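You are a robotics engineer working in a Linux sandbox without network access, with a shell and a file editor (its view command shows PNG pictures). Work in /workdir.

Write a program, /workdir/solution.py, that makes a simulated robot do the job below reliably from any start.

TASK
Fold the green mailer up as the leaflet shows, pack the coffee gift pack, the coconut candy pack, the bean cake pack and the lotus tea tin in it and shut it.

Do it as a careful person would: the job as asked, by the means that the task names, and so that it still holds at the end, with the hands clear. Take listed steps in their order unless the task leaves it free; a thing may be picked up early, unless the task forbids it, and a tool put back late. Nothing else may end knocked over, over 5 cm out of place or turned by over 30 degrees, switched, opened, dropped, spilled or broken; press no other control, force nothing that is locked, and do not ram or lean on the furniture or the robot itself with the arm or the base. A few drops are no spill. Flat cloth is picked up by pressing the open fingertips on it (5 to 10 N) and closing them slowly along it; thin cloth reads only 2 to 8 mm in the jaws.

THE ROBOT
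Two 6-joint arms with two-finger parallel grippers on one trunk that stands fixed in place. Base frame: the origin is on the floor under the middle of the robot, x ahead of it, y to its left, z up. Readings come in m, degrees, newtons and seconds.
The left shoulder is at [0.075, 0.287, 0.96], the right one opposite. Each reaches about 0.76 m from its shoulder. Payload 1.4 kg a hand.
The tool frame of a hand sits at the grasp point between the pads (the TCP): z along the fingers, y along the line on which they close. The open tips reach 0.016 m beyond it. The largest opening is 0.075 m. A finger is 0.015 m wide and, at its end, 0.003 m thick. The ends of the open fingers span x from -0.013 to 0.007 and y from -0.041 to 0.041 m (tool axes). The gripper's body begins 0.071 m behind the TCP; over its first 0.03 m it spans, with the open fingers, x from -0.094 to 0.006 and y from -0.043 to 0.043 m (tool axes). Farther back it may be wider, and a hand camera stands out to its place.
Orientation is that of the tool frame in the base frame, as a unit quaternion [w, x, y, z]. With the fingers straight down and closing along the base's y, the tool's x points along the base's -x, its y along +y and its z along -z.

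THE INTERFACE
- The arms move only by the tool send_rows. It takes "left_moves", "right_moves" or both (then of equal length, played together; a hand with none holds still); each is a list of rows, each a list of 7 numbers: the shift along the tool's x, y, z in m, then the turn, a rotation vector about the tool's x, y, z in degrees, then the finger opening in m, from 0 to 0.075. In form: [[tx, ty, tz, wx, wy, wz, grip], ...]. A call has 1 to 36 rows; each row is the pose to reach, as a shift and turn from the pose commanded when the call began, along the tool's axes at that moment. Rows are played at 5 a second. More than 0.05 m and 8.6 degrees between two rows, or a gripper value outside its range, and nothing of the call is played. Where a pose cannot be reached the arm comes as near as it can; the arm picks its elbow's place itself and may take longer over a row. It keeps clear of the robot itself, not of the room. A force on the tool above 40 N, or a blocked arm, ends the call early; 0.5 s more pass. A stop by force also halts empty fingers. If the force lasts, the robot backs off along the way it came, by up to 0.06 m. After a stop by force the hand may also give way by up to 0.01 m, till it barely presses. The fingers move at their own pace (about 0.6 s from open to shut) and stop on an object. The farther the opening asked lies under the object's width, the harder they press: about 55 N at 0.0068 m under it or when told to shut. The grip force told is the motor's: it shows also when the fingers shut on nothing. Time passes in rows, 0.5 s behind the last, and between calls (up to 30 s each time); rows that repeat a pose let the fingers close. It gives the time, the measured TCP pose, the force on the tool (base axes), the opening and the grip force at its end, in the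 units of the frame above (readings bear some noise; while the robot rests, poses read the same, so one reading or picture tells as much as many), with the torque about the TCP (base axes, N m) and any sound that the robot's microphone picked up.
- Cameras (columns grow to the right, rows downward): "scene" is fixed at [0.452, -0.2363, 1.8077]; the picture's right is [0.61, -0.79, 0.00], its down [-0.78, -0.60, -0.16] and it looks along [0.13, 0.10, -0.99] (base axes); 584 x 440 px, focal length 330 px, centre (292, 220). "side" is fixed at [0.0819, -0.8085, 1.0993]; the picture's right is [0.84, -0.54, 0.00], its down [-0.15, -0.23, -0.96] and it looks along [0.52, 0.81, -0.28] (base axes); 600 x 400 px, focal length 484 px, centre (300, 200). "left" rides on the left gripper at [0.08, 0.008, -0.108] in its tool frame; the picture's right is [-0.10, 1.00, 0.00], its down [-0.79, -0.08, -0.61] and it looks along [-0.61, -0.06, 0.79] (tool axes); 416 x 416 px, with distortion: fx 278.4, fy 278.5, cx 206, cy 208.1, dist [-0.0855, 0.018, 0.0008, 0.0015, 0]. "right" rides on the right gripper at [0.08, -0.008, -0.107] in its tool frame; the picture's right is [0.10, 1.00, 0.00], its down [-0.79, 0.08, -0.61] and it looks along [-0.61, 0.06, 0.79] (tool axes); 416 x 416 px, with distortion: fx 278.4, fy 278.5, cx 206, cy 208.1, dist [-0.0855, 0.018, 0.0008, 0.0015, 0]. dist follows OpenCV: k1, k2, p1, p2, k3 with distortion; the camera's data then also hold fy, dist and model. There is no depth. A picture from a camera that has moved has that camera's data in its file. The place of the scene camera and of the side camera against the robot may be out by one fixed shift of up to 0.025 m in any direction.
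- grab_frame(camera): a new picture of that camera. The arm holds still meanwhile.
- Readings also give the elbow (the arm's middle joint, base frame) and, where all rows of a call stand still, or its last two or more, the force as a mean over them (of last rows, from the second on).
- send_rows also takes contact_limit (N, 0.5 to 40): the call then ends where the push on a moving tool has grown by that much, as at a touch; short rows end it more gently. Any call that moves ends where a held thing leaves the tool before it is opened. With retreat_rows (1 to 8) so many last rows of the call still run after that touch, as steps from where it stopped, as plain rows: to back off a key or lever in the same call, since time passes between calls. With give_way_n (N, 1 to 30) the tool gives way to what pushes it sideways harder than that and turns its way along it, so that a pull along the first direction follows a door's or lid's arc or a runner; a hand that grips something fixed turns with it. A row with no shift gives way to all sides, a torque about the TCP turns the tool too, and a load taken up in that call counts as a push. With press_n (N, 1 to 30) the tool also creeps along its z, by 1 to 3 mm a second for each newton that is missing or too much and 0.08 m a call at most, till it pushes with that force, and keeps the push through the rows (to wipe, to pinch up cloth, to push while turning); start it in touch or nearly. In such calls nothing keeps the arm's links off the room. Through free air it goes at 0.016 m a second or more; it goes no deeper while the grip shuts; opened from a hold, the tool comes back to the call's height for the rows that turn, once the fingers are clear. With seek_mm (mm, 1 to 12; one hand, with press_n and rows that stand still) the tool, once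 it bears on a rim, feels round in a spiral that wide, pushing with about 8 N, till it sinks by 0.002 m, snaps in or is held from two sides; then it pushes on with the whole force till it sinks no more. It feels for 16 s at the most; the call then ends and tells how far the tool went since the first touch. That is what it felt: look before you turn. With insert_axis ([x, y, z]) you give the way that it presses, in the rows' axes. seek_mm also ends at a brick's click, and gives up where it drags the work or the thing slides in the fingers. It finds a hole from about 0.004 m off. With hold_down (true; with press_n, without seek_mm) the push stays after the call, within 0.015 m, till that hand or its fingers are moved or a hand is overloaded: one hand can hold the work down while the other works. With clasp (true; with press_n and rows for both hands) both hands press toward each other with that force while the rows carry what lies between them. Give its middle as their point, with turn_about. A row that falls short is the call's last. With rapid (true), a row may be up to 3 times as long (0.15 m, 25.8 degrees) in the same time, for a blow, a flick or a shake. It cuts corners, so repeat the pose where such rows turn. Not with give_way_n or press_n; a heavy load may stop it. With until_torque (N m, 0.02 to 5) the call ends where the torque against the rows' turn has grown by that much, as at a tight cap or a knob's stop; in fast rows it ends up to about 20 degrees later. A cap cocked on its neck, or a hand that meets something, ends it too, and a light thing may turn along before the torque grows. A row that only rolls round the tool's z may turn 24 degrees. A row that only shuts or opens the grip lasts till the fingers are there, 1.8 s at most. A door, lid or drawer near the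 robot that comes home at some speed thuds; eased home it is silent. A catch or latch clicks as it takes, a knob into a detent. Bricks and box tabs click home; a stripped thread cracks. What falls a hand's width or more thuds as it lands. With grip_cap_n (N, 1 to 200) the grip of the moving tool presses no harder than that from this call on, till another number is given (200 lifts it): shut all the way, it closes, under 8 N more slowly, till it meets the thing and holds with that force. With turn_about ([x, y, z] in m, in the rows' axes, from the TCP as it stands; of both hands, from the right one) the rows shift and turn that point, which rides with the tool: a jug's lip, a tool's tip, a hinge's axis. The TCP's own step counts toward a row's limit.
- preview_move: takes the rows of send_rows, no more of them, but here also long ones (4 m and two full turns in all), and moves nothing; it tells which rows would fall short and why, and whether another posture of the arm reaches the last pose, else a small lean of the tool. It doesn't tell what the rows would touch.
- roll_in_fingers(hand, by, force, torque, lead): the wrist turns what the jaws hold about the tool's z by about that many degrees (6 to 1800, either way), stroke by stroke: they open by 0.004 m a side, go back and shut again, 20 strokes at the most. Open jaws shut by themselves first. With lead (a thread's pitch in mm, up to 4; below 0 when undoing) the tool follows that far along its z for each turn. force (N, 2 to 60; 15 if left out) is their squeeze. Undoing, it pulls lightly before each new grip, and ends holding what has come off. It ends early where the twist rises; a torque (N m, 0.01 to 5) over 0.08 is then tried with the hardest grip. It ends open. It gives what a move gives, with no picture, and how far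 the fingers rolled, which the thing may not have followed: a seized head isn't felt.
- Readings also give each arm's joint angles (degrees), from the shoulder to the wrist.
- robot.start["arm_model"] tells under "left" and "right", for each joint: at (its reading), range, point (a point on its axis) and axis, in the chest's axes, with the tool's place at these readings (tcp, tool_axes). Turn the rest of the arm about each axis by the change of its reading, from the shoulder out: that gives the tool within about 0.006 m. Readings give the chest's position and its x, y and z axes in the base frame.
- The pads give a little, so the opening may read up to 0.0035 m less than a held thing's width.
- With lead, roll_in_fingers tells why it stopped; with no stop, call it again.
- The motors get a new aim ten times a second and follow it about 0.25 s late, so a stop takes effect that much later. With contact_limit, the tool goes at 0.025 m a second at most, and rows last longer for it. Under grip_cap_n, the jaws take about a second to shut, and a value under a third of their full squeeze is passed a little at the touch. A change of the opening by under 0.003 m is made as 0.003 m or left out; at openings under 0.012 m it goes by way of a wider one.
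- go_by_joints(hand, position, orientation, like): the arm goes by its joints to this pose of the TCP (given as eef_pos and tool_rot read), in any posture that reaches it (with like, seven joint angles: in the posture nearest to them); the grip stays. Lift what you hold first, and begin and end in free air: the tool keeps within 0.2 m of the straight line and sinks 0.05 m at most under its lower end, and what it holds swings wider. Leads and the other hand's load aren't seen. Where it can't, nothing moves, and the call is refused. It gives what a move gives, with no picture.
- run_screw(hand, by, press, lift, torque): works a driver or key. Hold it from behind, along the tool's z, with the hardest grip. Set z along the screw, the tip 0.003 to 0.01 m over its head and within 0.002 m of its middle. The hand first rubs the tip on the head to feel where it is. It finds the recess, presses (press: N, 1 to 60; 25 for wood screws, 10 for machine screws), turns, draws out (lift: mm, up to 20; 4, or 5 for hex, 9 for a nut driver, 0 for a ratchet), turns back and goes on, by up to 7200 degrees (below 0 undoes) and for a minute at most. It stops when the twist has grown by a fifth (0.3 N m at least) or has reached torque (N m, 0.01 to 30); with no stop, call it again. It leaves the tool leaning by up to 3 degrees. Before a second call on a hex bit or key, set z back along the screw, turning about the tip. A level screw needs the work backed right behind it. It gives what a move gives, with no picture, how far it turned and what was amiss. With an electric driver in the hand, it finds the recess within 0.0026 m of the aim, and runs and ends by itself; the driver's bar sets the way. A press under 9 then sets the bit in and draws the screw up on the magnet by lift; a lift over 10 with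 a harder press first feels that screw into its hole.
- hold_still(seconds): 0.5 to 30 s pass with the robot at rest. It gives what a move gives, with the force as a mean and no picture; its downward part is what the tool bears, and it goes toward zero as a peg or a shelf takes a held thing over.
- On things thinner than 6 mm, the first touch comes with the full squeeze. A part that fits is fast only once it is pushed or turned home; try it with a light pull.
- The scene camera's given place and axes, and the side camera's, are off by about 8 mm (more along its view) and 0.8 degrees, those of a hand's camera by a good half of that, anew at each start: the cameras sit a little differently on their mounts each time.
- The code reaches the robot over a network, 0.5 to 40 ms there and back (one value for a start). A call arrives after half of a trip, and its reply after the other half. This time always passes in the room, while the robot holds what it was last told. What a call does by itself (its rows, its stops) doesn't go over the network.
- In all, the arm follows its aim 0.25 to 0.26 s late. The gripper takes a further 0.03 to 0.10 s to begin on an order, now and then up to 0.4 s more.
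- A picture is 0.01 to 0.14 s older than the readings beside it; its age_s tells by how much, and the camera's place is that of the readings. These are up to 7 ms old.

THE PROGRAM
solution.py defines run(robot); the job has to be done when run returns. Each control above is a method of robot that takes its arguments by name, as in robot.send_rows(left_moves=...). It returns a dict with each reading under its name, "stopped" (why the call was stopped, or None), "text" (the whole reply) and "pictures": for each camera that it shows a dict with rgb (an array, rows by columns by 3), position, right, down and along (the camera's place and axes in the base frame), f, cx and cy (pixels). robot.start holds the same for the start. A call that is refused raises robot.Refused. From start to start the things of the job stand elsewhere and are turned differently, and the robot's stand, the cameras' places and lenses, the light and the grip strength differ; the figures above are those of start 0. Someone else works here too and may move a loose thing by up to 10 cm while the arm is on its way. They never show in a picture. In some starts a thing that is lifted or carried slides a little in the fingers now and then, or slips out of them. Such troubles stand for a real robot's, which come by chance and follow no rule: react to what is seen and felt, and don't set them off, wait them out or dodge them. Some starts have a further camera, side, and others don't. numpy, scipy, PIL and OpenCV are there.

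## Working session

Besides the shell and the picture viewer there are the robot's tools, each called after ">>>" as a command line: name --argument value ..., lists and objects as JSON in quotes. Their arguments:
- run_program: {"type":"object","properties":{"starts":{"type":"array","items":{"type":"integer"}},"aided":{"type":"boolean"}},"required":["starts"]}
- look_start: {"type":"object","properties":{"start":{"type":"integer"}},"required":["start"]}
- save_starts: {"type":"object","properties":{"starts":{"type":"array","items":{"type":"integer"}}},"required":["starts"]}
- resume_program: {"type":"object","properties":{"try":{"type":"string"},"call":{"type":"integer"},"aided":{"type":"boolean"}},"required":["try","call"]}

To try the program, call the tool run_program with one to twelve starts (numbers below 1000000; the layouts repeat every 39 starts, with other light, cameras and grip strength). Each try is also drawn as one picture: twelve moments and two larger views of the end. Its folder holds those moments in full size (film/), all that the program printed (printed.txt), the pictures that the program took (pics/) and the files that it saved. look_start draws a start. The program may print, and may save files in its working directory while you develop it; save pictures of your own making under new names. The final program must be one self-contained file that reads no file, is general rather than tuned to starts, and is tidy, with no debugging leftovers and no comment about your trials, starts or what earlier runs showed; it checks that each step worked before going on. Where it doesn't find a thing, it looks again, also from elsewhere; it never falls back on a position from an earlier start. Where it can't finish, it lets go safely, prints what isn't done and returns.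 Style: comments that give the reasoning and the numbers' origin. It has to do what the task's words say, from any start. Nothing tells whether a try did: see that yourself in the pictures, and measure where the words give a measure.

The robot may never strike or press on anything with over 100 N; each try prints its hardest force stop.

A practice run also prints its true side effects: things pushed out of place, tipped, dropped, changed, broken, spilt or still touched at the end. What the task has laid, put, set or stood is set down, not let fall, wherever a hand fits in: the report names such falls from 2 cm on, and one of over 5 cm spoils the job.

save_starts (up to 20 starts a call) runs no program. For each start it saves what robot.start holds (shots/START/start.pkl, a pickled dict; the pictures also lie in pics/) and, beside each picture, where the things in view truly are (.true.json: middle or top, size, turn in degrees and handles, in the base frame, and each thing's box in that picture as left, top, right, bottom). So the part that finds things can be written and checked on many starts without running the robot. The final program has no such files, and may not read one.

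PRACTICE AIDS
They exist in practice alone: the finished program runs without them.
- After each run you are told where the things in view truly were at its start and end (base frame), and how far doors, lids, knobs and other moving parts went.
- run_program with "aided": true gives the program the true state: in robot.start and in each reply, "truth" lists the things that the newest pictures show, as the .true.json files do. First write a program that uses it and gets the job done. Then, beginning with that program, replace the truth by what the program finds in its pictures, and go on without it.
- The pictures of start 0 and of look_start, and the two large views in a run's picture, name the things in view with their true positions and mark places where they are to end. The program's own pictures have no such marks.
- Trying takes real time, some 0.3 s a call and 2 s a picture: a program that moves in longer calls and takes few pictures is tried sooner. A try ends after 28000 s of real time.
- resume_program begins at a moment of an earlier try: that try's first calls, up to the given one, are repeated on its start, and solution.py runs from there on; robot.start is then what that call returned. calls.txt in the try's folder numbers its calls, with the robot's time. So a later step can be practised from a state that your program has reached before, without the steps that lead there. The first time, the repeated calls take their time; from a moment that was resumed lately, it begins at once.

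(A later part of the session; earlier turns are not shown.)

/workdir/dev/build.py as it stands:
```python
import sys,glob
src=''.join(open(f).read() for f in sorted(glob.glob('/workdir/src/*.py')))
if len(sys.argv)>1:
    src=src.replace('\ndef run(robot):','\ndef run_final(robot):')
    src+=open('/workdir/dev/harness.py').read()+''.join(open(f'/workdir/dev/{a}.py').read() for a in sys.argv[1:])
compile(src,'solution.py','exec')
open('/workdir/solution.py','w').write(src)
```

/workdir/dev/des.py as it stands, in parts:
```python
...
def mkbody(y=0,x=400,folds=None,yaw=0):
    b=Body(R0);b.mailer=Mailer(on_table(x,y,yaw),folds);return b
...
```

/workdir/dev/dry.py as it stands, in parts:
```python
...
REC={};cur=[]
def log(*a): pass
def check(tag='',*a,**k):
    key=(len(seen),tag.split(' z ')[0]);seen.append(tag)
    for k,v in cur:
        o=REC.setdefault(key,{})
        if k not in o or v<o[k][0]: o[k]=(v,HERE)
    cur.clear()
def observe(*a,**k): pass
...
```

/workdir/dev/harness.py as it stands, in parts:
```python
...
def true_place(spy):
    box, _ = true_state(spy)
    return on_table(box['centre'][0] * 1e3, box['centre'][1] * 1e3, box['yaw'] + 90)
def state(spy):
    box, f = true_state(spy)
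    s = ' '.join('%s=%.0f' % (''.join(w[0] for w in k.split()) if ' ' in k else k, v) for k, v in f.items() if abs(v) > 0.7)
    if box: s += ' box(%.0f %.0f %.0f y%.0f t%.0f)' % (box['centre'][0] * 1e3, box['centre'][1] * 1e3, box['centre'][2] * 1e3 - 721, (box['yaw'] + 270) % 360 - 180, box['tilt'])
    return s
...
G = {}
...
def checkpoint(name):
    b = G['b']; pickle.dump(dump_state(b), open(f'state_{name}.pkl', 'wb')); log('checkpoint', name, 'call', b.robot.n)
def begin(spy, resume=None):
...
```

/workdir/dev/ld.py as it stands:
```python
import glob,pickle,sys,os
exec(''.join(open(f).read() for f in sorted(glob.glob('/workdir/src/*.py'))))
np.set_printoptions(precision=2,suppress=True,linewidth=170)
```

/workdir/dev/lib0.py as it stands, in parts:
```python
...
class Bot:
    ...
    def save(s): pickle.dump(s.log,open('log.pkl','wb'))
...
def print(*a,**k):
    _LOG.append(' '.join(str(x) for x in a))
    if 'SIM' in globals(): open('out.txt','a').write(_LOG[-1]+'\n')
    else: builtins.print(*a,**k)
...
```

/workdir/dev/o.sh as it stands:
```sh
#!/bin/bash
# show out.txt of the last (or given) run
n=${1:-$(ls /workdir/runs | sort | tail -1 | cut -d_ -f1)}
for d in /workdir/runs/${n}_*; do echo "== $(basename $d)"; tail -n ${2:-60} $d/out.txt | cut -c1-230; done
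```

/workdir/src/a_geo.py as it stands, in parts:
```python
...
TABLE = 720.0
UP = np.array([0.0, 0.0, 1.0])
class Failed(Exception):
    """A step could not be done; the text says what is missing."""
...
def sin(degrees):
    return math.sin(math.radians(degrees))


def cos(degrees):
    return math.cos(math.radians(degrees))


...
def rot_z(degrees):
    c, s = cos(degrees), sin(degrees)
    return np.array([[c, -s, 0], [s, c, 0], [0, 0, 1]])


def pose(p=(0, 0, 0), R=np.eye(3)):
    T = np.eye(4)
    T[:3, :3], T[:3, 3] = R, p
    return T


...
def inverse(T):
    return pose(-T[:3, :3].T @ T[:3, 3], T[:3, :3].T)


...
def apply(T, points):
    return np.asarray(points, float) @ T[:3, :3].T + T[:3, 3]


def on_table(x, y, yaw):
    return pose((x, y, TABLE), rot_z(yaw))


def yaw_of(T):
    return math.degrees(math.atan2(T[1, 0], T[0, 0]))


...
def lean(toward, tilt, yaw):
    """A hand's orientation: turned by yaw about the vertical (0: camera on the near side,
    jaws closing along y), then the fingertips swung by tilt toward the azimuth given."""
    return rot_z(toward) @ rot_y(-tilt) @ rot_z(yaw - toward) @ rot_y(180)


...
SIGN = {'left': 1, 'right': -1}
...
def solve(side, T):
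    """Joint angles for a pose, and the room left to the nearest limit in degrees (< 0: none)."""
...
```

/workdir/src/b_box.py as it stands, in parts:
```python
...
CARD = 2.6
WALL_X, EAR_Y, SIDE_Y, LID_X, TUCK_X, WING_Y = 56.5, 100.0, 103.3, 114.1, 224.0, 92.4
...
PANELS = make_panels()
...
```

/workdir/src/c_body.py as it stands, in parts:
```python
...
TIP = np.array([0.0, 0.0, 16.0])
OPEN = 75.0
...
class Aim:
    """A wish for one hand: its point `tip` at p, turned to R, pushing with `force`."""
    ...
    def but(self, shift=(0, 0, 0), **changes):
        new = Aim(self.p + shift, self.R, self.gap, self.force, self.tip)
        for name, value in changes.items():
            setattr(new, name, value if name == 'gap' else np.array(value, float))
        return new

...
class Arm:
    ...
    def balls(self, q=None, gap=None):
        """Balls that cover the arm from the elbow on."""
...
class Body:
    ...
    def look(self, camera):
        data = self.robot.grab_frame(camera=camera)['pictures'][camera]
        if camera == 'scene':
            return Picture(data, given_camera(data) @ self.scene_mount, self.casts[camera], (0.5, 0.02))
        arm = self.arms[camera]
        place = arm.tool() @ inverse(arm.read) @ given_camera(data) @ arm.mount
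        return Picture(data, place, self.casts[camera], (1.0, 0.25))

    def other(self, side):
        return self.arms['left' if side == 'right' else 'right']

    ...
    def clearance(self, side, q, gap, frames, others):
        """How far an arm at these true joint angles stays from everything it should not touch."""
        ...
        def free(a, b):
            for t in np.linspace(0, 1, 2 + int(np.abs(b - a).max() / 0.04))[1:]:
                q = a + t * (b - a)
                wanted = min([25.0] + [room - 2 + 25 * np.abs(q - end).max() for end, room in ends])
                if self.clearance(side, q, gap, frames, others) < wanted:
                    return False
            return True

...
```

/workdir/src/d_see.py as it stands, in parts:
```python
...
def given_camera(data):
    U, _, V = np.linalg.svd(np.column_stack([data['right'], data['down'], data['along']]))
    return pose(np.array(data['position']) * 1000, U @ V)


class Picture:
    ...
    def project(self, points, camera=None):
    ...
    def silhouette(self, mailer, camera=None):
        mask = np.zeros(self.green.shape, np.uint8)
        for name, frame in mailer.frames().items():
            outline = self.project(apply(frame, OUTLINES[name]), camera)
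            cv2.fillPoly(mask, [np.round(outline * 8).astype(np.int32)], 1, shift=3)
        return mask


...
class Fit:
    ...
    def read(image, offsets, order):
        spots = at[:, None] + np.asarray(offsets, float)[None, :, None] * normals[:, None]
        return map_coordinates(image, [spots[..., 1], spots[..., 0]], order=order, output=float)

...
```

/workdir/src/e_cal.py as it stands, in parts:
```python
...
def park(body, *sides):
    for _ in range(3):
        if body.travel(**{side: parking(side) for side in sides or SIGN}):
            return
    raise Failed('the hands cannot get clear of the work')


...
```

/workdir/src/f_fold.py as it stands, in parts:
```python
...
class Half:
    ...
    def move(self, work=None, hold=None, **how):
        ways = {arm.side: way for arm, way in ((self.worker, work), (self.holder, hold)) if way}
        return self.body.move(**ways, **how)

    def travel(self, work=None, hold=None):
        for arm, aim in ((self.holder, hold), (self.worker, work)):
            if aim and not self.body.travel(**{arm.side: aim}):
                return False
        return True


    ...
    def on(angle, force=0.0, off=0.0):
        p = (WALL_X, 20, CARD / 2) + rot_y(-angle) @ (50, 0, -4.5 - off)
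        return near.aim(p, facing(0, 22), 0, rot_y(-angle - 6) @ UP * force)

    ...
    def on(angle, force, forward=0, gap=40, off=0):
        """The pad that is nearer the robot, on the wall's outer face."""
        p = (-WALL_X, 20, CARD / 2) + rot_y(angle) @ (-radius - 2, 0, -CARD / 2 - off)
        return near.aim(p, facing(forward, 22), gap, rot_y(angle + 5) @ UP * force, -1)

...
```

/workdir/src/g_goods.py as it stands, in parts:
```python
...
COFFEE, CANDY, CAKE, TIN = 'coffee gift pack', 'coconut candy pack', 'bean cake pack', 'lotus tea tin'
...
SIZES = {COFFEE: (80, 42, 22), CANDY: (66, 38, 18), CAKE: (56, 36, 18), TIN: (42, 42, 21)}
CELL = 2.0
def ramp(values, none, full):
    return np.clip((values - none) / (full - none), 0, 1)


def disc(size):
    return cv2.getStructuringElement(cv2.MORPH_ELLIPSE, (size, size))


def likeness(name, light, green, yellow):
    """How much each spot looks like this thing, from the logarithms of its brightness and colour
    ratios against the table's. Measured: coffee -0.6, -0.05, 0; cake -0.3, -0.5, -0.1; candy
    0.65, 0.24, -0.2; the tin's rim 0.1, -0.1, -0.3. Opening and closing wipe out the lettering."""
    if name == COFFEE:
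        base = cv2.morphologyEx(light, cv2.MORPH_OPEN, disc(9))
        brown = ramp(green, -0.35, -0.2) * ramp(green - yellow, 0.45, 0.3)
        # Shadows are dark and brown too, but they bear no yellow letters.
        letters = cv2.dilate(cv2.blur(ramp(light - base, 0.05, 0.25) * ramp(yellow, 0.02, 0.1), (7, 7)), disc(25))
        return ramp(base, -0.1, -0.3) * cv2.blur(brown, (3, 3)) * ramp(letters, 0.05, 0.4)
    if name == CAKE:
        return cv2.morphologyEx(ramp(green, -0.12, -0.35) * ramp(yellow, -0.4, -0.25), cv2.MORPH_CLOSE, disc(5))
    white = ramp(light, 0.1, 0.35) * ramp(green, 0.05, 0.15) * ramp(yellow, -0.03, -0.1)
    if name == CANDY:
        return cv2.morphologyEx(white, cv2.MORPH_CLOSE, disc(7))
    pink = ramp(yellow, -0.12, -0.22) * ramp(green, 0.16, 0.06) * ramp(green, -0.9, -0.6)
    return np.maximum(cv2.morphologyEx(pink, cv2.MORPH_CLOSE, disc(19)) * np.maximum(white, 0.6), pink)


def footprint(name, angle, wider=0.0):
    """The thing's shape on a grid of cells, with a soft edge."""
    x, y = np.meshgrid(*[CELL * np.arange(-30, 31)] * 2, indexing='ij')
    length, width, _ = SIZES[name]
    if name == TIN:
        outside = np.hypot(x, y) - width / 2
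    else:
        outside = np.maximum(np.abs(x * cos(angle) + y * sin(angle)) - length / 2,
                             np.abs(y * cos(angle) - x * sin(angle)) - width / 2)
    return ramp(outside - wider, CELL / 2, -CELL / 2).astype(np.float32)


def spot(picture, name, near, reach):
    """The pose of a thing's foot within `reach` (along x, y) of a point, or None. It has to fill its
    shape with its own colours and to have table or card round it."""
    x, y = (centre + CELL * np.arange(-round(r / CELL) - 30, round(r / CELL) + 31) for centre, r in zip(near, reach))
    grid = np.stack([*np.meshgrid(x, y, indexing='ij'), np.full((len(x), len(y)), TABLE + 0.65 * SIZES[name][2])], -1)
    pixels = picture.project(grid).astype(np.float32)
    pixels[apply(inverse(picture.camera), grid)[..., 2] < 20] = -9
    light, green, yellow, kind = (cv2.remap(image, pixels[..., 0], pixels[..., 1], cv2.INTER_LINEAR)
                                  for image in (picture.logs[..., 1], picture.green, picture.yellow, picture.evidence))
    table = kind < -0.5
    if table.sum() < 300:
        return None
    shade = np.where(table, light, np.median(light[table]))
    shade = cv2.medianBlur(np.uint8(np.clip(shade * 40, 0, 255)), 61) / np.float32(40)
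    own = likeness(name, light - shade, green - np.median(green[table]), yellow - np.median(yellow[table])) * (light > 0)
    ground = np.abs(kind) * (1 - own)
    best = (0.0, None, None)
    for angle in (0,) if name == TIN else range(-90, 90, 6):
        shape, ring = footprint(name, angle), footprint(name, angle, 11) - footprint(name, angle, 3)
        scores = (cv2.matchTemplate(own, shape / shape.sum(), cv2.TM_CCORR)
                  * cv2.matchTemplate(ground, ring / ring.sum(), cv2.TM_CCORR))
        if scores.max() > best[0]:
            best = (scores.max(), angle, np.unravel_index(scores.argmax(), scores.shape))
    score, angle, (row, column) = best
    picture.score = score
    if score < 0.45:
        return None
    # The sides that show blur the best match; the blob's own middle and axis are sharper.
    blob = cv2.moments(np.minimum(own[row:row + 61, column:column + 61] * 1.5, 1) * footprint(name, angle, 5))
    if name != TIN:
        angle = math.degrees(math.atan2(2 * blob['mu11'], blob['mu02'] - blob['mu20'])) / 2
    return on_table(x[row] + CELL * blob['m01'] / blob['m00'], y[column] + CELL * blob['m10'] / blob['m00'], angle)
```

View /workdir/v/m.png

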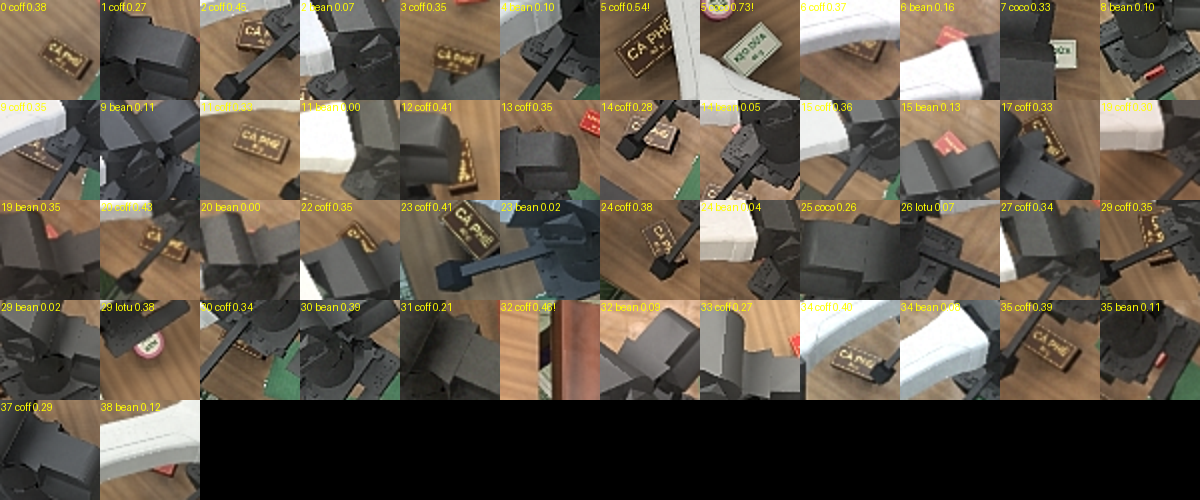

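```bash
cd /workdir && wc -l src/* && sed -i 's/best = (0.0, None, None)/best = (0.0, 0, (0, 0))/' src/g_goods.py && python3 dev/g3.py | head -1
```

```text
  172 src/a_geo.py
   69 src/b_box.py
  280 src/c_body.py
  181 src/d_see.py
  135 src/e_cal.py
  395 src/f_fold.py
   81 src/g_goods.py
  164 src/h_lid.py
 1477 total
coffee gift pack 17 false 1 score [0.46 0.48 0.49 0.73] ang [-26.01   0.97  23.7 ] miss [0.   0.   0.   0.   0.   0.   0.01 0.02 0.02 0.04 0.05 0.05 0.05 0.14 0.14 0.17 0.27 0.36 0.36 0.37 0.42 0.56]
```

```bash
cd /workdir && sed -i 's/if score < 0.45:/if score < 0.4:/' src/g_goods.py && cat >> src/g_goods.py <<'E'


# ---------------------------------------------------------------- packing

# Everything goes in side by side on the floor, held by jaws that close along the box. For each
# thing: where it is let go (x, y), the y it is then pushed to, the side that the jaws span, and
# how far the hand must lean back to clear the upright lid. The fingers are too thick to set a
# thing down near a wall; hence the push. Wings and tuck leave x from -50 and y within 90 free.
SLOTS = {COFFEE: (4, 42, 60, 42, 33), CANDY: (2, -44, -62, 38, 31), TIN: (26, -2, -2, 42, 41), CAKE: (-23, -2, -2, 56, 20)}
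# The cake would keep a dent from 7 N on.
SQUEEZE = {COFFEE: 14, CANDY: 14, TIN: 14, CAKE: 4}


def grasp(name, place, gap):
    """The hand on a thing that stands at `place`; the aim's point is the middle of its foot."""
    R = lean(0, SLOTS[name][4], 0)
    return Aim(place[:3, 3], place[:3, :3] @ R, gap, tip=TIP - R.T @ (3, 0, 7.5))


def hover(aim):
    return aim.but(45 * UP - 25 * aim.R[:, 2])


def choose_grasp(body, side, name, place):
    """Of the turns that give the same grip, the one with most room for the arm."""
    arm, others = body.arms[side], body.other(side).balls()
    frames = np.array(list(body.mailer.frames().values()))
    turns = range(-90, 91, 15) if name == TIN else (-90, 90) if name == CAKE else (0, 180)

    def room(place):
        aim = grasp(name, place, OPEN)
        (q, _, low), (above, _, high) = arm.solve(aim.but(12 * UP)), arm.solve(hover(aim))
        return (min(low, high, 20, *(body.clearance(side, one, OPEN, frames, others) + 15 for one in (q, above)))
                - abs(yaw_of(place)) / 60)

    return max((place @ pose(R=rot_z(angle)) for angle in turns), key=room)


def in_box(body, place):
    x, y, _ = apply(inverse(body.mailer.place), place[:3, 3])
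    return abs(x) < WALL_X and abs(y) < SIDE_Y


def find(body, name):
    """Looks over the whole table with the scene camera, and failing that with the hand cameras."""
    park(body)
    place = spot(body.look('scene'), name, (430, -30), (250, 560))
    for y in (330, 170, 470):
        for side, s in SIGN.items():
            if place is None and body.travel(rest=1, **{side: Aim((330, s * y, 960), lean(0, 8, 0), OPEN)}):
                place = spot(body.look(side), name, (430, s * y), (220, 200))
                park(body, side)
    if place is None:
        raise Failed(f'the {name} is not to be seen')
    return place


def pick(body, side, name, place):
    """Takes hold of a thing, going by a last look from just above it. Returns its pose, or None."""
    for _ in range(4):
        place = choose_grasp(body, side, name, place)
        body.travel(rest=1, **{side: hover(grasp(name, place, OPEN))})
        seen = spot(body.look(side), name, place[:2, 3], (130, 130))
        if seen is None:
            return None
        seen = min((seen @ pose(R=rot_z(angle)) for angle in (range(0, 360, 5) if name == TIN else (90, 270) if name == CAKE else (0, 180))),
                   key=lambda one: abs(yaw_of(inverse(place) @ one)))
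        off, place = inverse(place) @ seen, seen
        log('seen', name, place[:2, 3], yaw_of(place), off[:2, 3])
        if np.linalg.norm(off[:2, 3]) < 15 and abs(yaw_of(off)) < 12:
            break
    else:
        return None
    aim, width = grasp(name, place, OPEN), SLOTS[name][3]
    body.move(step=12, rest=1, **{side: [hover(aim).but(-20 * UP), aim.but(6 * UP), aim]})
    body.move(**{side: [aim.but(gap=width + 12)]})
    body.move(rest=4, options={'grip_cap_n': SQUEEZE[name]}, **{side: [aim.but(gap=0)]})
    check('grip %.1f' % body.arms[side].gap)
    return place if abs(body.arms[side].gap - width + 1) < 5 else None


def stow(body, side, name, place):
    """Carries a thing low over the table to the side of the box, over the wall, and sets it down."""
    (x, y, end, width, tilt), arm, s = SLOTS[name], body.arms[side], SIGN[side]

    def at(x, y, z, gap=0):
        return grasp(name, body.mailer.place @ pose((x, y, z)), gap)

    def held(*aims, **how):
        body.carrying = True
        moved = body.move(**{side: aims}, **how)
        body.carrying = False
        return moved and arm.gap > width - 7

    def finger(y, z):
        return Aim(apply(body.mailer.place, (x, y, z)), body.mailer.place[:3, :3] @ lean(0, 33, 0), 0)

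    # The lid's flat wings stand out to y = 140, and the hand is 43 wide either way.
    start = apply(inverse(body.mailer.place), place[:3, 3])
    lane = s * max(s * start[1], 215)
    lifted = grasp(name, place, 0).but(32 * UP)
    if not held(lifted, lifted.but(p=at(start[0], lane, 32).p), at(-10, lane, 32), at(-10, s * 175, 36), at(-10, s * 160, 78)):
        return False
    observe(body)
    if not held(at(x - 6, y, 78), at(x, y, 35), step=14) or not held(at(x, y, 10), at(x, y, CARD - 0.5), step=6, rest=1):
        return False
    check('set down')
    body.move(rest=2, options={'grip_cap_n': 200}, **{side: [at(x, y, CARD, width + 7)]})
    body.move(step=10, **{side: [at(x - 2, y, 34, width + 7)]})
    if end != y:
        way = np.sign(end)
        behind, last = y - way * (width / 2 + 13), end - way * (width / 2 + 3)
        body.move(**{side: [finger(behind, 42)]}, rest=2)
        body.move(step=7, rest=1, **{side: [finger(behind, 11), finger(last, 11)]})
        check('pushed')
        body.move(step=12, **{side: [finger(last - way * 8, 13), finger(last - way * 8, 40)]})
    body.move(**{side: [arm.aim.but((-20, 0, 70))]})
    return True


def pack(body):
    for name in SLOTS:
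        for _ in range(5):
            place = find(body, name)
            observe(body)
            log('found', name, place[:2, 3], yaw_of(place))
            if in_box(body, place):
                break
            side = 'left' if place[1, 3] > body.mailer.place[1, 3] else 'right'
            place = pick(body, side, name, place)
            if place is None or not stow(body, side, name, place):
                here = body.arms[side].here()
                body.move(options={'grip_cap_n': 200}, rest=2, **{side: [here.but(gap=min(OPEN, SLOTS[name][3] + 14))]})
                body.move(**{side: [body.arms[side].aim.but(60 * UP)]})
            check('packed')
        else:
            raise Failed(f'the {name} is not in the box')
E
cat > dev/d5.py <<'E'
# reach check of packing over all layouts
import sys
exec(open('/workdir/dev/dry.py').read().split("if __name__")[0])
L=pickle.load(open('/workdir/dev/layouts.pkl','rb'))
F={k:90 for k in PANELS if k not in('floor','lid','tuck') and 'wing' not in k}
worstd={}
for s,l in L.items():
  y=(l[COFFEE][1]-40+l[CANDY][1]+33)/2
  for name in SLOTS:
    b=mkbody(y,398-13*abs(y)/140,dict(F));b.clicks=0;SIDE='left' if name in(COFFEE,CAKE) else 'right';seen=[];HERE=(s,0);park(b);cur.clear();REC.clear()
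    P=on_table(*l[name]);spot=lambda *a:P;b.look=lambda c:None
    P=choose_grasp(b,SIDE,name,P);turn_=yaw_of(P);P0=P
    if name==CAKE: spot=lambda *a:P0@pose(R=rot_z(90))
    pick(b,SIDE,name,P0);arm=b.arms[SIDE]
    m=b.move
    def mv(*a,**k):
        r=m(*a,**k);arm.gap=99;return r
    b.move=mv;stow(b,SIDE,name,P0);check('end')
    bad=['%s:%s %.0f'%(k[1][:6],n,v[0]) for k,o in REC.items() for n,v in o.items() if v[0]<{'room':5,'deck':8,'able':3,'arm':20,'darm':20}.get(n[-4:],0)]
    if bad: print(s,name[:6],np.round(l[name]),'y%.0f turn %.0f'%(y,turn_),bad)
print([ (round(l[k][1]-min(l[CANDY][1],l[TIN][1]))) for l in L.values() for k in l if 'chilli' in k])
E
python3 dev/d5.py | cut -c1-200 | tail -40
```

```text
18 bean c [ 574.  213. -105.] y-144 turn -15 ['set do:Wroom 5']
31 coffee [288. 280. -55.] y-38 turn -55 ['grip 0:Wdeck 6']
38 coffee [258. 315. -56.] y-9 turn -56 ['grip 0:Wcmddeck -14', 'grip 0:Wdeck -20', 'set do:Wcmddeck -7', 'set do:Wdeck -14']
[]
```

```bash
cd /workdir && python3 - <<'E'
s=open('src/g_goods.py').read()
a=s.index("def choose_grasp");b=s.index("def in_box")
s=s[:a]+'''def choose_grasp(body, side, name, place):
    """Of the turns that give the same grip, the one with most room for the arm. If need be the
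    hand comes askew: the closing jaws then set the thing straight."""
    arm, others = body.arms[side], body.other(side).balls()
    frames = np.array(list(body.mailer.frames().values()))

    def room(choice):
        aim = grasp(name, choice[0], OPEN)
        (q, _, low), (above, _, high) = arm.solve(aim.but(12 * UP)), arm.solve(hover(aim))
        return (min(low, high, 20, *(body.clearance(side, one, OPEN, frames, others) + 12 for one in (q, above)))
                - abs(yaw_of(choice[0])) / 60 - abs(choice[1]) / 2)

    turns = range(-90, 91, 15) if name == TIN else (-90, 90) if name == CAKE else (0, 180)
    skews = (0, -10, 10, -20, 20) if name in (COFFEE, CANDY) else (0,)
    return max(((place @ pose(R=rot_z(angle + skew)), skew) for angle in turns for skew in skews), key=room)[0]


'''+s[b:]
a=s.index("    for _ in range(4):\n        place = choose");b=s.index("        log('seen'")
s=s[:a]+'''    place = choose_grasp(body, side, name, place)
    for _ in range(4):
        body.travel(rest=1, **{side: hover(grasp(name, place, OPEN))})
        seen = spot(body.look(side), name, place[:2, 3], (130, 130))
        if seen is None:
            return None
        seen = choose_grasp(body, side, name, seen)
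        off, place = inverse(place) @ seen, seen
'''+s[b:]
s=s.replace("abs(yaw_of(off)) < 12","abs(yaw_of(off)) < 20")
open('src/g_goods.py','w').write(s)
s=open('dev/d5.py').read()
s=s.replace("    if name==CAKE: spot=lambda *a:P0@pose(R=rot_z(90))\n    pick(b,SIDE,name,P0)","    P=on_table(*l[name]);pick(b,SIDE,name,P)")
open('dev/d5.py','w').write(s)
s=open('dev/harness.py').read()
s=s.replace("    if box: s += ' box(","""    if G.get('show goods') and box:
        I = inverse(true_place(spy))
        for t in spy.truth:
            if t['name'] in SIZES:
                p = apply(I, np.array(t['centre']) * 1e3)
                if abs(p[1]) < 130: s += ' %s(%.0f %.0f %.0f y%.0f t%.0f)' % (t['name'][:4], *p, (t['yaw'] - box['yaw']) % 180 - 90, t['tilt'])
    if box: s += ' box(""")
open('dev/harness.py','w').write(s)
E
cat > dev/x14.py <<'E'
def experiment(spy):
    b=begin(spy,'/workdir/runs/066_start17/state_sides.pkl')
    b.clicks=0;b.carrying=False
    G.update({'cams':'scene','show goods':1})
    pack(b);check('all');checkpoint('packed')
    log([(t['name'],t['centre'],t['yaw']) for t in spy.truth if t['name'] in SIZES])
E
cat > dev/l.sh <<'E'
/workdir/dev/o.sh "$1" ${2:-60} | sed -E 's/ (rt|lt|ri|li|ro|lo|lw|rw|back|front)=(8[0-9]|9[0-9])//g' | cut -c1-${3:-230}
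E
chmod +x dev/l.sh; python3 dev/d5.py | cut -c1-200 | tail; python3 dev/build.py x14
```

```text
31 coffee [288. 280. -55.] y-38 turn -55 ['grip 0:Wdeck 6']
38 coffee [258. 315. -56.] y-9 turn -66 ['grip 0:Wdeck 3', 'set do:Wdeck 6']
[]
```

>>> resume_program --try "066_start17" --call 227 --aided true

```text
start 17: the program ran to its end; ended at 419 s after 40 calls; force stops 0; side effects: none; picture: runs/076_start17/film.png
truly, at the start (base frame, m): green mailer middle [0.363, -0.196, 0.721], turned -57.0 degrees; coffee gift pack middle [0.345, 0.175, 0.731], turned -81.0 degrees; green mailer inside top [0.366, -0.194, 0.723], turned -57.0 degrees; coconut candy pack middle [0.327, -0.423, 0.729], turned -106.0 degrees; bean cake pack middle [0.475, 0.179, 0.729], turned -120.0 degrees; lotus tea tin middle [0.443, -0.467, 0.73], turned 9.0 degrees; green mailer left inner wall middle [0.255, -0.032, 0.721], turned to 0.0 degrees (shut 90.0, open 0.0); green mailer left wall top middle [0.272, -0.058, 0.721], turned to 0.0 degrees (shut 90.0, open 0.0); green mailer left outer wall middle [0.29, -0.086, 0.721], turned to -0.0 degrees (shut 90.0, open 0.0); green mailer left back ear middle [0.365, -0.046, 0.721], turned to 0.0 degrees (shut 90.0, open 0.0); green mailer right front ear middle [0.361, -0.347, 0.721], turned to -0.0 degrees (shut 90.0, open 0.0); green mailer front wall middle [0.292, -0.243, 0.721], turned to 0.0 degrees (shut 90.0, open 0.0); green mailer left front ear middle [0.224, -0.138, 0.721], turned to -0.0 degrees (shut 90.0, open 0.0); green mailer right outer wall middle [0.436, -0.307, 0.721], turned to -0.0 degrees (shut 90.0, open 0.0); green mailer left lid wing middle [0.443, -0.008, 0.721], turned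 to 0.0 degrees (shut 90.0, open 0.0); green mailer right wall top middle [0.453, -0.334, 0.721], turned to 0.0 degrees (shut 90.0, open 0.0)
truly, at the end (base frame, m): green mailer middle [0.397, -0.155, 0.721], turned -91.0 degrees; coffee gift pack middle [0.345, 0.175, 0.731], turned -81.0 degrees; green mailer inside top [0.401, -0.155, 0.723], turned -91.0 degrees; coconut candy pack middle [0.327, -0.423, 0.729], turned -106.0 degrees; bean cake pack middle [0.475, 0.179, 0.729], turned -120.0 degrees; lotus tea tin middle [0.443, -0.467, 0.73], turned 9.0 degrees; green mailer left lid wing middle [0.455, -0.043, 0.835], turned to 8.2 degrees (shut 90.0, open 0.0); green mailer left wall top middle [0.399, -0.055, 0.78], turned to 81.0 degrees (shut 90.0, open 0.0); green mailer left outer wall middle [0.399, -0.052, 0.751], turned to 89.6 degrees (shut 90.0, open 0.0); green mailer left inner wall middle [0.399, -0.059, 0.752], turned to 98.2 degrees (shut 90.0, open 0.0); green mailer right lid wing middle [0.454, -0.269, 0.835], turned to 0.1 degrees (shut 90.0, open 0.0); green mailer right wall top middle [0.396, -0.255, 0.78], turned to 80.4 degrees (shut 90.0, open 0.0); green mailer right outer wall middle [0.396, -0.259, 0.751], turned to 89.6 degrees (shut 90.0, open 0.0); green mailer right inner wall middle [0.396, -0.251, 0.752], turned to 98.8 degrees (shut 90.0, open 0.0); green mailer front wall middle [0.34, -0.154, 0.75], turned to 89.0 degrees (shut 90.0, open 0.0); green mailer lid middle [0.456, -0.156, 0.834], turned to -1.0 degrees (shut 90.0, open 0.0)
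truly, parts that move: green mailer left inner wall turns from 90 (shut) to 0 (open) degrees: 0 at the start, 0 to 98.2 on the way, 98.2 at the end; green mailer left wall top turns from 90 (shut) to 0 (open) degrees: 0 at the start, 0 to 81 on the way, 81 at the end; green mailer left outer wall turns from 90 (shut) to 0 (open) degrees: -0 at the start, -0 to 89.6 on the way, 89.6 at the end; green mailer left back ear turns from 90 (shut) to 0 (open) degrees: 0 at the start, 0 to 0 on the way, 0 at the end; green mailer right front ear turns from 90 (shut) to 0 (open) degrees: -0 at the start, -0 to -0 on the way, -0 at the end; green mailer front wall turns from 90 (shut) to 0 (open) degrees: 0 at the start, 0 to 89 on the way, 89 at the end; green mailer left front ear turns from 90 (shut) to 0 (open) degrees: -0 at the start, -0 to -0 on the way, -0 at the end; green mailer right outer wall turns from 90 (shut) to 0 (open) degrees: -0 at the start, -0 to 89.6 on the way, 89.6 at the end
```

```bash
cd /workdir && dev/l.sh
```

```text
== 076_start17
found coffee gift pack [331.  178.6] -84.08816288518223
235  372s packed | | lw=8 lid=-1 box(397 -155 0 y-1 t0) | est(393 -155 y-0.5)
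found coffee gift pack [330.9 178.7] -83.92369162289991
243  384s packed | | lw=8 lid=-1 box(397 -155 0 y-1 t0) | est(393 -155 y-0.5)
found coffee gift pack [330.9 178.6] -83.90235784370385
251  396s packed | | lw=8 lid=-1 box(397 -155 0 y-1 t0) | est(393 -155 y-0.5)
found coffee gift pack [331.1 178.5] -83.77667426184358
259  407s packed | | lw=8 lid=-1 box(397 -155 0 y-1 t0) | est(393 -155 y-0.5)
found coffee gift pack [330.9 178.6] -83.74239391929198
267  419s packed | | lw=8 lid=-1 box(397 -155 0 y-1 t0) | est(393 -155 y-0.5)
Traceback (most recent call last):
  File "solution.py", line 1668, in run
    try: experiment(spy)
         ~~~~~~~~~~^^^^^
  File "solution.py", line 1717, in experiment
    pack(b);check('all');checkpoint('packed')
    ~~~~^^^
  File "solution.py", line 1451, in pack
    raise Failed(f'the {name} is not in the box')
<run_path>.Failed: the coffee gift pack is not in the box

end: calls 267 pics 20 clock 419.3 real 57
```

```bash
cd /workdir && ls runs/076_start17/pics | grep left.png | tail -12 | tr '\n' ' '; f=$(ls runs/076_start17/pics/*left.png | tail -12 | head -12); python3 - <<'E'
import glob,json
fs=sorted(glob.glob('/workdir/runs/076_start17/pics/*left.png'))
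from PIL import Image
W=Image.new('RGB',(416*3,416))
for i,f in enumerate(fs[-3:]): W.paste(Image.open(f),(416*i,0))
W.save('/workdir/v/m.png')
E
```

```text
279_left.png 287_left.png 295_left.png 303_left.png 311_left.png 
```

View /workdir/v/m.png

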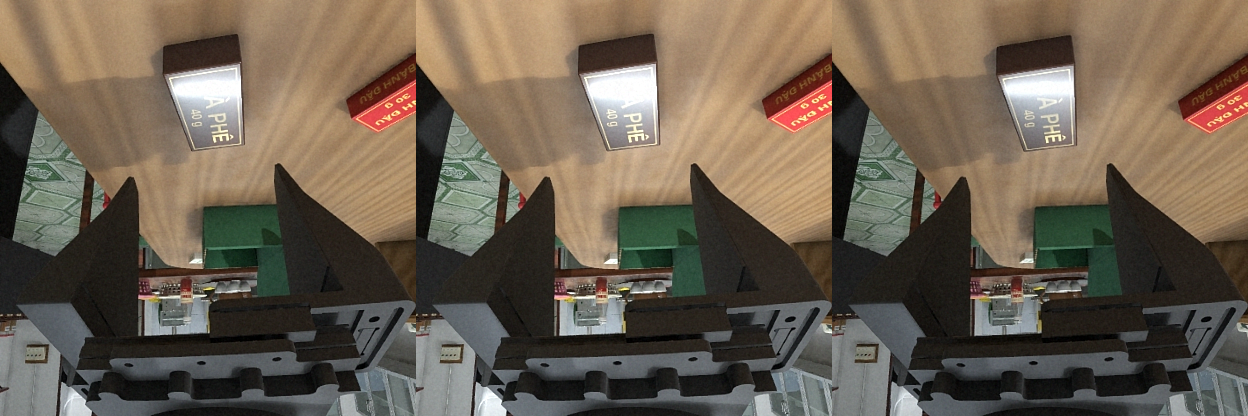

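```bash
cd /workdir && python3 - <<'E'
s=open('src/g_goods.py').read()
a=s.index("def likeness");b=s.index("# ---------------------------------------------------------------- packing")
s=s[:a]+'''def likeness(name, light, green, yellow):
    """How much each spot has this thing's colours, from the logarithms of its brightness and colour
    ratios against the table's. Measured: coffee -0.6, -0.05, 0; cake -0.3, -0.5, -0.1; candy
    0.65, 0.24, -0.2; the tin's rim 0.1, -0.1, -0.3."""
    if name == COFFEE:
        # Shadows are brown too, but they are less dark and bear no yellow letters.
        base = cv2.morphologyEx(light, cv2.MORPH_OPEN, disc(9))
        letters = cv2.dilate(cv2.blur(ramp(light - base, 0.05, 0.25) * ramp(yellow, 0.02, 0.1), (7, 7)), disc(25))
        brown = cv2.blur(ramp(green, -0.45, -0.3) * ramp(green - yellow, 0.45, 0.3), (3, 3))
        return brown * np.maximum(ramp(base, -0.1, -0.3) * ramp(letters, 0.05, 0.4), ramp(light, -0.65, -0.9))
    if name == CAKE:
        return ramp(green, -0.12, -0.35) * ramp(yellow - green / 2, -0.1, 0.05)
    if name == CANDY:
        return ramp(light, -0.3, 0.1) * ramp(green, 0.05, 0.15) * ramp(yellow, -0.03, -0.1) * ramp(yellow, -0.45, -0.35)
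    return ramp(yellow - green / 2, -0.1, -0.2) * ramp(green, 0.16, 0.06) * ramp(yellow, -0.12, -0.22)


def outline(name, angle, slant=(0, 0)):
    """A thing's shape on a grid of cells, and a ring round it. Seen at a slant, its top and
    its foot lie that far from its middle."""
    length, width, _ = SIZES[name]
    rim = ([(cos(a) * width / 2, sin(a) * width / 2) for a in range(0, 360, 15)] if name == TIN else
           [(x * length / 2, y * width / 2) for x in (-1, 1) for y in (-1, 1)])
    rim = np.array(rim) @ rot_z(angle)[:2, :2].T
    corners = cv2.convexHull(np.int32((np.vstack([rim + slant, rim - slant])[:, ::-1] / CELL + 40) * 4 + 2))
    shape = cv2.resize(cv2.fillPoly(np.zeros((324, 324), np.float32), [corners], 1.0), (81, 81), interpolation=cv2.INTER_AREA)
    return shape, cv2.dilate(shape, disc(13)) - cv2.dilate(shape, disc(5))


def spot(picture, name, near, reach):
    """The pose of a thing's foot within `reach` (along x, y) of a point, or None. It has to fill its
    shape with its own colours or with glare, and to have table or card round it."""
    height = SIZES[name][2]
    x, y = (centre + CELL * np.arange(-round(r / CELL) - 40, round(r / CELL) + 41) for centre, r in zip(near, reach))
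    grid = np.stack([*np.meshgrid(x, y, indexing='ij'), np.full((len(x), len(y)), TABLE + 1 + height / 2)], -1)
    pixels = picture.project(grid).astype(np.float32)
    pixels[apply(inverse(picture.camera), grid)[..., 2] < 20] = -9
    light, green, yellow, kind = (cv2.remap(image, pixels[..., 0], pixels[..., 1], cv2.INTER_LINEAR)
                                  for image in (picture.logs[..., 1], picture.green, picture.yellow, picture.evidence))
    table, shown = kind < -0.5, light > 1
    if table.sum() < 300:
        return None
    shade = np.where(table, light, np.median(light[table]))
    light = light - cv2.medianBlur(np.uint8(np.clip(shade * 40, 0, 255)), 61) / np.float32(40)
    green, yellow = green - np.median(green[table]), yellow - np.median(yellow[table])
    own = likeness(name, light, green, yellow) * shown
    glare = ramp(yellow, -0.12, -0.2) * ramp(light, -0.7, -0.4) * (kind < 0.5) * shown
    filled = cv2.morphologyEx(np.maximum(own, glare), cv2.MORPH_CLOSE, disc(5))
    ground = np.abs(kind) * (1 - filled)

    def best_match(angles, slant, window):
        best = (0.0, 0, (0, 0))
        for angle in (0,) if name == TIN else angles:
            shape, ring = outline(name, angle, slant)
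            full, true, free = (cv2.matchTemplate(image[window], mask / mask.sum(), cv2.TM_CCORR)
                                for image, mask in ((filled, shape), (own, shape), (ground, ring)))
            scores = full * np.sqrt(np.abs(free) * (0.4 + 0.6 * free)) * ramp(true, 0.03, 0.2)
            if scores.max() > best[0]:
                best = (scores.max(), angle, np.add(np.unravel_index(scores.argmax(), scores.shape), [w.start for w in window]))
        return best

    score, angle, at = best_match(range(-90, 90, 15), (0, 0), (slice(0, None),) * 2)
    ray = grid[at[0] + 40, at[1] + 40] - picture.camera[:3, 3]
    window = tuple(slice(max(0, i - 12), i + 93) for i in at)
    score, angle, at = best_match(range(angle - 16, angle + 17, 2), ray[:2] / ray[2] * height / 2, window)
    picture.score = score
    return on_table(x[at[0] + 40], y[at[1] + 40], angle) if score > 0.5 else None


'''+s[b:]
s=s.replace("TIN: (26, -2, -2, 42, 41), CAKE: (-23, -2, -2, 56, 20)}","CAKE: (-23, -2, -2, 56, 20), TIN: (26, -2, -2, 42, 41)}")
open('src/g_goods.py','w').write(s)
E
cat > dev/g4.py <<'E'
# spot on saved pictures of a run: g4.py glob
exec(open('/workdir/dev/ld.py').read())
import json
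from PIL import Image,ImageDraw
def load(f):
    d=json.load(open(f[:-4]+'.json'));d['rgb']=np.array(Image.open(f).convert('RGB'));return Picture(d,given_camera(d))
if __name__=='__main__':
  ims=[]
  for f in [g for a in sys.argv[1:] for g in sorted(glob.glob(a))]:
    p=load(f);im=Image.fromarray(p.rgb);D=ImageDraw.Draw(im)
    for n in SIZES:
        p.score=0;T=spot(p,n,(430,-30),(250,560));print(f[-14:],n[:6],'%.2f'%p.score,None if T is None else (T[:2,3],round(yaw_of(T))),end='; ')
        if T is not None:
            l,w,h=SIZES[n]
            for z in (0,h): D.polygon([tuple(q) for q in p.project(apply(T,[(l/2,w/2,z),(-l/2,w/2,z),(-l/2,-w/2,z),(l/2,-w/2,z)]))],outline=(0,255,255))
            D.text(tuple(p.project(T[:3,3])),n[:4],fill=(255,255,0))
    ims.append(im);print()
  W=Image.new('RGB',(416*min(3,len(ims)),416*((len(ims)+2)//3)))
  for i,im in enumerate(ims): W.paste(im,(i%3*416,i//3*416))
  W.save('/workdir/v/m.png')
E
python3 dev/g3.py; python3 dev/g4.py 'runs/076_start17/pics/279_left.png'
```

```text
coffee gift pack 20 false 1 score [0.52 0.52 0.54 0.8 ] ang [-87.    1.5  59. ] miss [0.15 0.24 0.25 0.26 0.26 0.26 0.27 0.28 0.3  0.32 0.33 0.34 0.38 0.41 0.42 0.44 0.45 0.45 0.6 ]
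coconut candy pack 36 false 3 score [0.57 0.65 0.74 0.97] ang [-2.  0.  4.] miss [0.57 0.58 0.77]
bean cake pack 20 false 1 score [0.65 0.68 0.84 0.92] ang [-6.  0.  3.] miss [0.   0.   0.   0.   0.   0.   0.04 0.11 0.12 0.13 0.14 0.17 0.17 0.22 0.22 0.24 0.43 0.48 0.93]
lotus tea tin 38 false 0 score [0.56 0.68 0.68 0.93] ang [-32.   0.  38.] miss [0.01]
0.6193422231918726
s/279_left.png coffee 0.74 (array([350., 166.]), -86); s/279_left.png coconu 0.81 (array([350., 146.]), -78); s/279_left.png bean c 0.65 (array([488., 134.]), -47); s/279_left.png lotus  0.27 None; 
```

View /workdir/v/m.png

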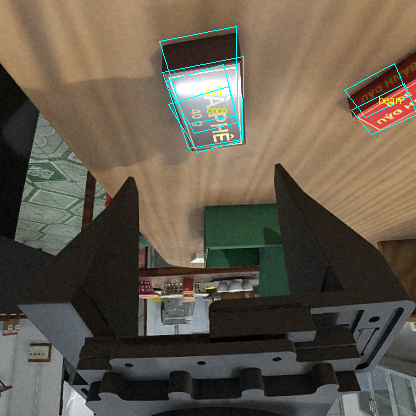

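```bash
cd /workdir && python3 - <<'E'
s=open('src/g_goods.py').read()
s=s.replace("def spot(picture, name, near, reach):","def spot(picture, name, near, reach, hidden=None):")
s=s.replace("shape with its own colours or with glare, and to have table or card round it.\"\"\"","shape with its own colours or with glare, and to have table or card round it. What the mailer\n    `hidden` covers is left out.\"\"\"")
s=s.replace("    table, shown = kind < -0.5, light > 1\n","    table, shown = kind < -0.5, light > 1\n    if hidden:\n        shown &= cv2.remap(picture.silhouette(hidden), pixels[..., 0], pixels[..., 1], cv2.INTER_NEAREST) == 0\n")
s=s.replace("if score > 0.5 else None","if score > (0.5 if name == COFFEE else 0.62) else None")
a=s.index("def in_box");b=s.index("def pick")
s=s[:a]+'''def find(body, name):
    """Looks for a thing outside the box with the scene camera, and failing that with the hand cameras."""
    park(body)
    observe(body)
    place = spot(body.look('scene'), name, (430, -30), (250, 560), body.mailer)
    for y in (330, 170, 470):
        for side, s in SIGN.items():
            if place is None and body.travel(rest=1, **{side: Aim((330, s * y, 960), lean(0, 8, 0), OPEN)}):
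                place = spot(body.look(side), name, (430, s * y), (220, 200), body.mailer)
                park(body, side)
    return place


'''+s[b:]
s=s.replace("place[:2, 3], (130, 130))","place[:2, 3], (130, 130), body.mailer)")
a=s.index("def pack(body)")
s=s[:a]+'''def pack(body):
    for name in SLOTS:
        for _ in range(5):
            place = find(body, name)
            log('found', name, place[:2, 3], yaw_of(place))
            side = 'left' if place[1, 3] > body.mailer.place[1, 3] else 'right'
            place = pick(body, side, name, place)
            if place is not None and stow(body, side, name, place):
                for cam in (side, 'scene'):
                    if cam == 'scene': park(body)
                    p = body.look(cam); p.score = 0; T = spot(p, name, body.mailer.place[:2, 3], (50, 90))
                    log('  in box', cam, '%.2f' % p.score, T if T is None else ((inverse(body.mailer.place) @ T)[:2, 3], yaw_of(T)))
                check('packed')
                break
            here = body.arms[side].here()
            body.move(options={'grip_cap_n': 200}, rest=2, **{side: [here.but(gap=min(OPEN, SLOTS[name][3] + 14))]})
            body.move(**{side: [body.arms[side].aim.but(60 * UP)]})
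            raise Failed('x')
        else:
            raise Failed(f'the {name} is not in the box')
'''
open('src/g_goods.py','w').write(s)
E
python3 dev/build.py x14
```

```text
(no output)
```

>>> resume_program --try "066_start17" --call 227 --aided true

```text
start 17: the program ran to its end; ended at 498 s after 95 calls; force stops 0; side effects: none; picture: runs/077_start17/film.png
truly, at the start (base frame, m): green mailer middle [0.363, -0.196, 0.721], turned -57.0 degrees; coffee gift pack middle [0.345, 0.175, 0.731], turned -81.0 degrees; green mailer inside top [0.366, -0.194, 0.723], turned -57.0 degrees; coconut candy pack middle [0.327, -0.423, 0.729], turned -106.0 degrees; bean cake pack middle [0.475, 0.179, 0.729], turned -120.0 degrees; lotus tea tin middle [0.443, -0.467, 0.73], turned 9.0 degrees; green mailer left inner wall middle [0.255, -0.032, 0.721], turned to 0.0 degrees (shut 90.0, open 0.0); green mailer left wall top middle [0.272, -0.058, 0.721], turned to 0.0 degrees (shut 90.0, open 0.0); green mailer left outer wall middle [0.29, -0.086, 0.721], turned to -0.0 degrees (shut 90.0, open 0.0); green mailer left back ear middle [0.365, -0.046, 0.721], turned to 0.0 degrees (shut 90.0, open 0.0); green mailer right front ear middle [0.361, -0.347, 0.721], turned to -0.0 degrees (shut 90.0, open 0.0); green mailer front wall middle [0.292, -0.243, 0.721], turned to 0.0 degrees (shut 90.0, open 0.0); green mailer left front ear middle [0.224, -0.138, 0.721], turned to -0.0 degrees (shut 90.0, open 0.0); green mailer right outer wall middle [0.436, -0.307, 0.721], turned to -0.0 degrees (shut 90.0, open 0.0); green mailer left lid wing middle [0.443, -0.008, 0.721], turned to 0.0 degrees (shut 90.0, open 0.0); green mailer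 right wall top middle [0.453, -0.334, 0.721], turned to 0.0 degrees (shut 90.0, open 0.0)
truly, at the end (base frame, m): green mailer middle [0.399, -0.163, 0.721], turned -93.0 degrees; coffee gift pack middle [0.41, -0.106, 0.734], turned -10.0 degrees; green mailer inside top [0.403, -0.163, 0.723], turned -93.0 degrees; coconut candy pack middle [0.394, -0.221, 0.732], turned 2.0 degrees; bean cake pack middle [0.367, -0.159, 0.732], turned -95.0 degrees; lotus tea tin middle [0.416, -0.165, 0.733], turned 5.0 degrees; green mailer right lid wing middle [0.451, -0.279, 0.835], turned to 0.1 degrees (shut 90.0, open 0.0); green mailer right wall top middle [0.393, -0.263, 0.78], turned to 80.4 degrees (shut 90.0, open 0.0); green mailer right outer wall middle [0.393, -0.266, 0.751], turned to 89.6 degrees (shut 90.0, open 0.0); green mailer right inner wall middle [0.394, -0.259, 0.752], turned to 98.8 degrees (shut 90.0, open 0.0); green mailer tuck flap middle [0.459, -0.166, 0.915], turned to -1.0 degrees (shut 90.0, open 0.0); table chilli sauce bottle flip cap middle [0.27, -0.85, 0.907], turned to -0.0 degrees (shut 0.0, open 150.0); green mailer front wall middle [0.342, -0.16, 0.75], turned to 89.3 degrees (shut 90.0, open 0.0); green mailer lid middle [0.457, -0.166, 0.834], turned to -0.5 degrees (shut 90.0, open 0.0); table chilli sauce bottle middle [0.27, -0.85, 0.821], turned -160.0 degrees; green mailer back wall middle [0.456, -0.166, 0.751], turned to 89.5 degrees (shut 90.0, open 0.0)
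truly, parts that move: green mailer left inner wall turns from 90 (shut) to 0 (open) degrees: 0 at the start, 0 to 98.2 on the way, 98.2 at the end; green mailer left wall top turns from 90 (shut) to 0 (open) degrees: 0 at the start, 0 to 81 on the way, 81 at the end; green mailer left outer wall turns from 90 (shut) to 0 (open) degrees: -0 at the start, -0 to 89.6 on the way, 89.6 at the end; green mailer left back ear turns from 90 (shut) to 0 (open) degrees: 0 at the start, 0 to 0 on the way, 0 at the end; green mailer right front ear turns from 90 (shut) to 0 (open) degrees: -0 at the start, -0 to 89.5 on the way, 89.5 at the end; green mailer front wall turns from 90 (shut) to 0 (open) degrees: 0 at the start, 0 to 89.3 on the way, 89.3 at the end; green mailer left front ear turns from 90 (shut) to 0 (open) degrees: -0 at the start, -0 to 89.5 on the way, 89.5 at the end; green mailer right outer wall turns from 90 (shut) to 0 (open) degrees: -0 at the start, -0 to 89.6 on the way, 89.6 at the end
```

```bash
cd /workdir && dev/l.sh | sed 's/| est.*//'
```

```text
== 077_start17
found coffee gift pack [332. 178.] -81.0
seen coffee gift pack [334. 182.] -83.0 [-3.6  2.6]
236  375s grip 41.8 | | lw=8 box(397 -155 0 y-1 t0) 
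242  389s set down | l[ 3 44  1] | lid=-1 lw=8 tf=-1 coff(4 44 14 y2 t1) box(397 -155 0 y-1 t0) 
247  395s pushed | l[ 4 33 12] | lid=-1 lw=8 coff(7 58 14 y-7 t0) box(398 -155 0 y-1 t0) 
  in box left 0.56 (array([33.6, 58.2]), -11.0)
  in box scene 0.92 (array([ 7.6, 60.1]), -8.0)
253  404s packed | | tf=-1 lid=-1 coff(7 58 14 y-7 t0) box(398 -155 0 y-1 t0) 
found coconut candy pack [ 326. -418.] 73.0
seen coconut candy pack [ 328. -418.] -105.00000000000001 [-0.6  1.9]
262  415s grip 37.7 | r[ -62 -271   -2] | lid=-1 tf=-1 lfe=90 coff(7 58 14 y-7 t0) box(398 -155 0 y-1 t0) 
268  429s set down | r[  0 -44   2] | lid=-1 lfe=90 coff(7 58 14 y-7 t0) coco(-6 -42 12 y-1 t1) box(398 -155 0 y-1 t0) 
273  436s pushed | r[  3 -38  12] | lid=-1 lfe=90 coff(7 58 14 y-7 t0) coco(-2 -58 12 y5 t0) box(398 -155 0 y-1 t0) 
  in box right 0.61 None
  in box scene 0.96 (array([  0.7, -58. ]), 4.0)
279  441s packed | | rfe=90 tf=-1 lid=-1 coff(7 58 14 y-7 t0) coco(-2 -58 12 y5 t0) box(398 -155 0 y-1 t0) 
found bean cake pack [466. 188.] 64.0
seen bean cake pack [468. 184.] -28.000000000000004 [ 3.6 -2.7]
288  451s grip 56.0 | | lw=8 rfe=90 coff(7 58 14 y-7 t0) coco(-2 -58 12 y5 t0) box(398 -155 0 y-1 t0) 
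293  462s set down | l[-23   1   1] | rfe=90 coff(8 57 14 y-7 t0) coco(-2 -58 12 y5 t0) bean(-32 2 12 y88 t1) box(399 -163 0 y-3 t0) 
  in box left 0.32 None
  in box scene 0.69 (array([-28.3,   4.6]), -85.0)
300  471s packed | | rfe=90 tf=-1 coff(8 57 14 y-7 t0) coco(-2 -58 12 y5 t0) bean(-32 2 12 y88 t0) box(399 -163 0 y-3 t0) 
found lotus tea tin [ 444. -462.] 0.0
seen lotus tea tin [ 446. -460.] 0.0 [2. 2.]
309  480s grip 40.6 | r[  73 -299    1] | tf=-1 coff(8 57 14 y-7 t0) coco(-2 -58 12 y5 t0) bean(-32 2 12 y88 t0) box(399 -163 0 y-3 t0) 
314  490s set down | r[27 -2  4] | coff(8 57 14 y-7 t0) coco(-2 -58 12 y5 t0) bean(-32 2 12 y88 t0) lotu(17 -1 14 y8 t0) box(399 -163 0 y-3 t0) 
  in box right 0.54 None
  in box scene 0.68 (array([22.1, -0.5]), 0.0)
321  498s packed | | tf=-1 coff(8 57 14 y-7 t0) coco(-2 -58 12 y5 t0) bean(-32 2 12 y88 t0) lotu(17 -1 13 y8 t0) box(399 -163 0 y-3 t0) 
322  498s all | | tf=-1 coff(8 57 14 y-7 t0) coco(-2 -58 12 y5 t0) bean(-32 2 12 y88 t0) lotu(17 -1 13 y8 t0) box(399 -163 0 y-3 t0) 
checkpoint packed call 322
[('coffee gift pack', [0.41, -0.106, 0.734], -10.0), ('coconut candy pack', [0.394, -0.221, 0.732], 2.0), ('bean cake pack', [0.367, -0.159, 0.732], -95.0), ('lotus tea tin', [0.416, -0.165, 0.733], 5.0)]
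end: calls 322 pics 39 clock 497.6 real 184
```

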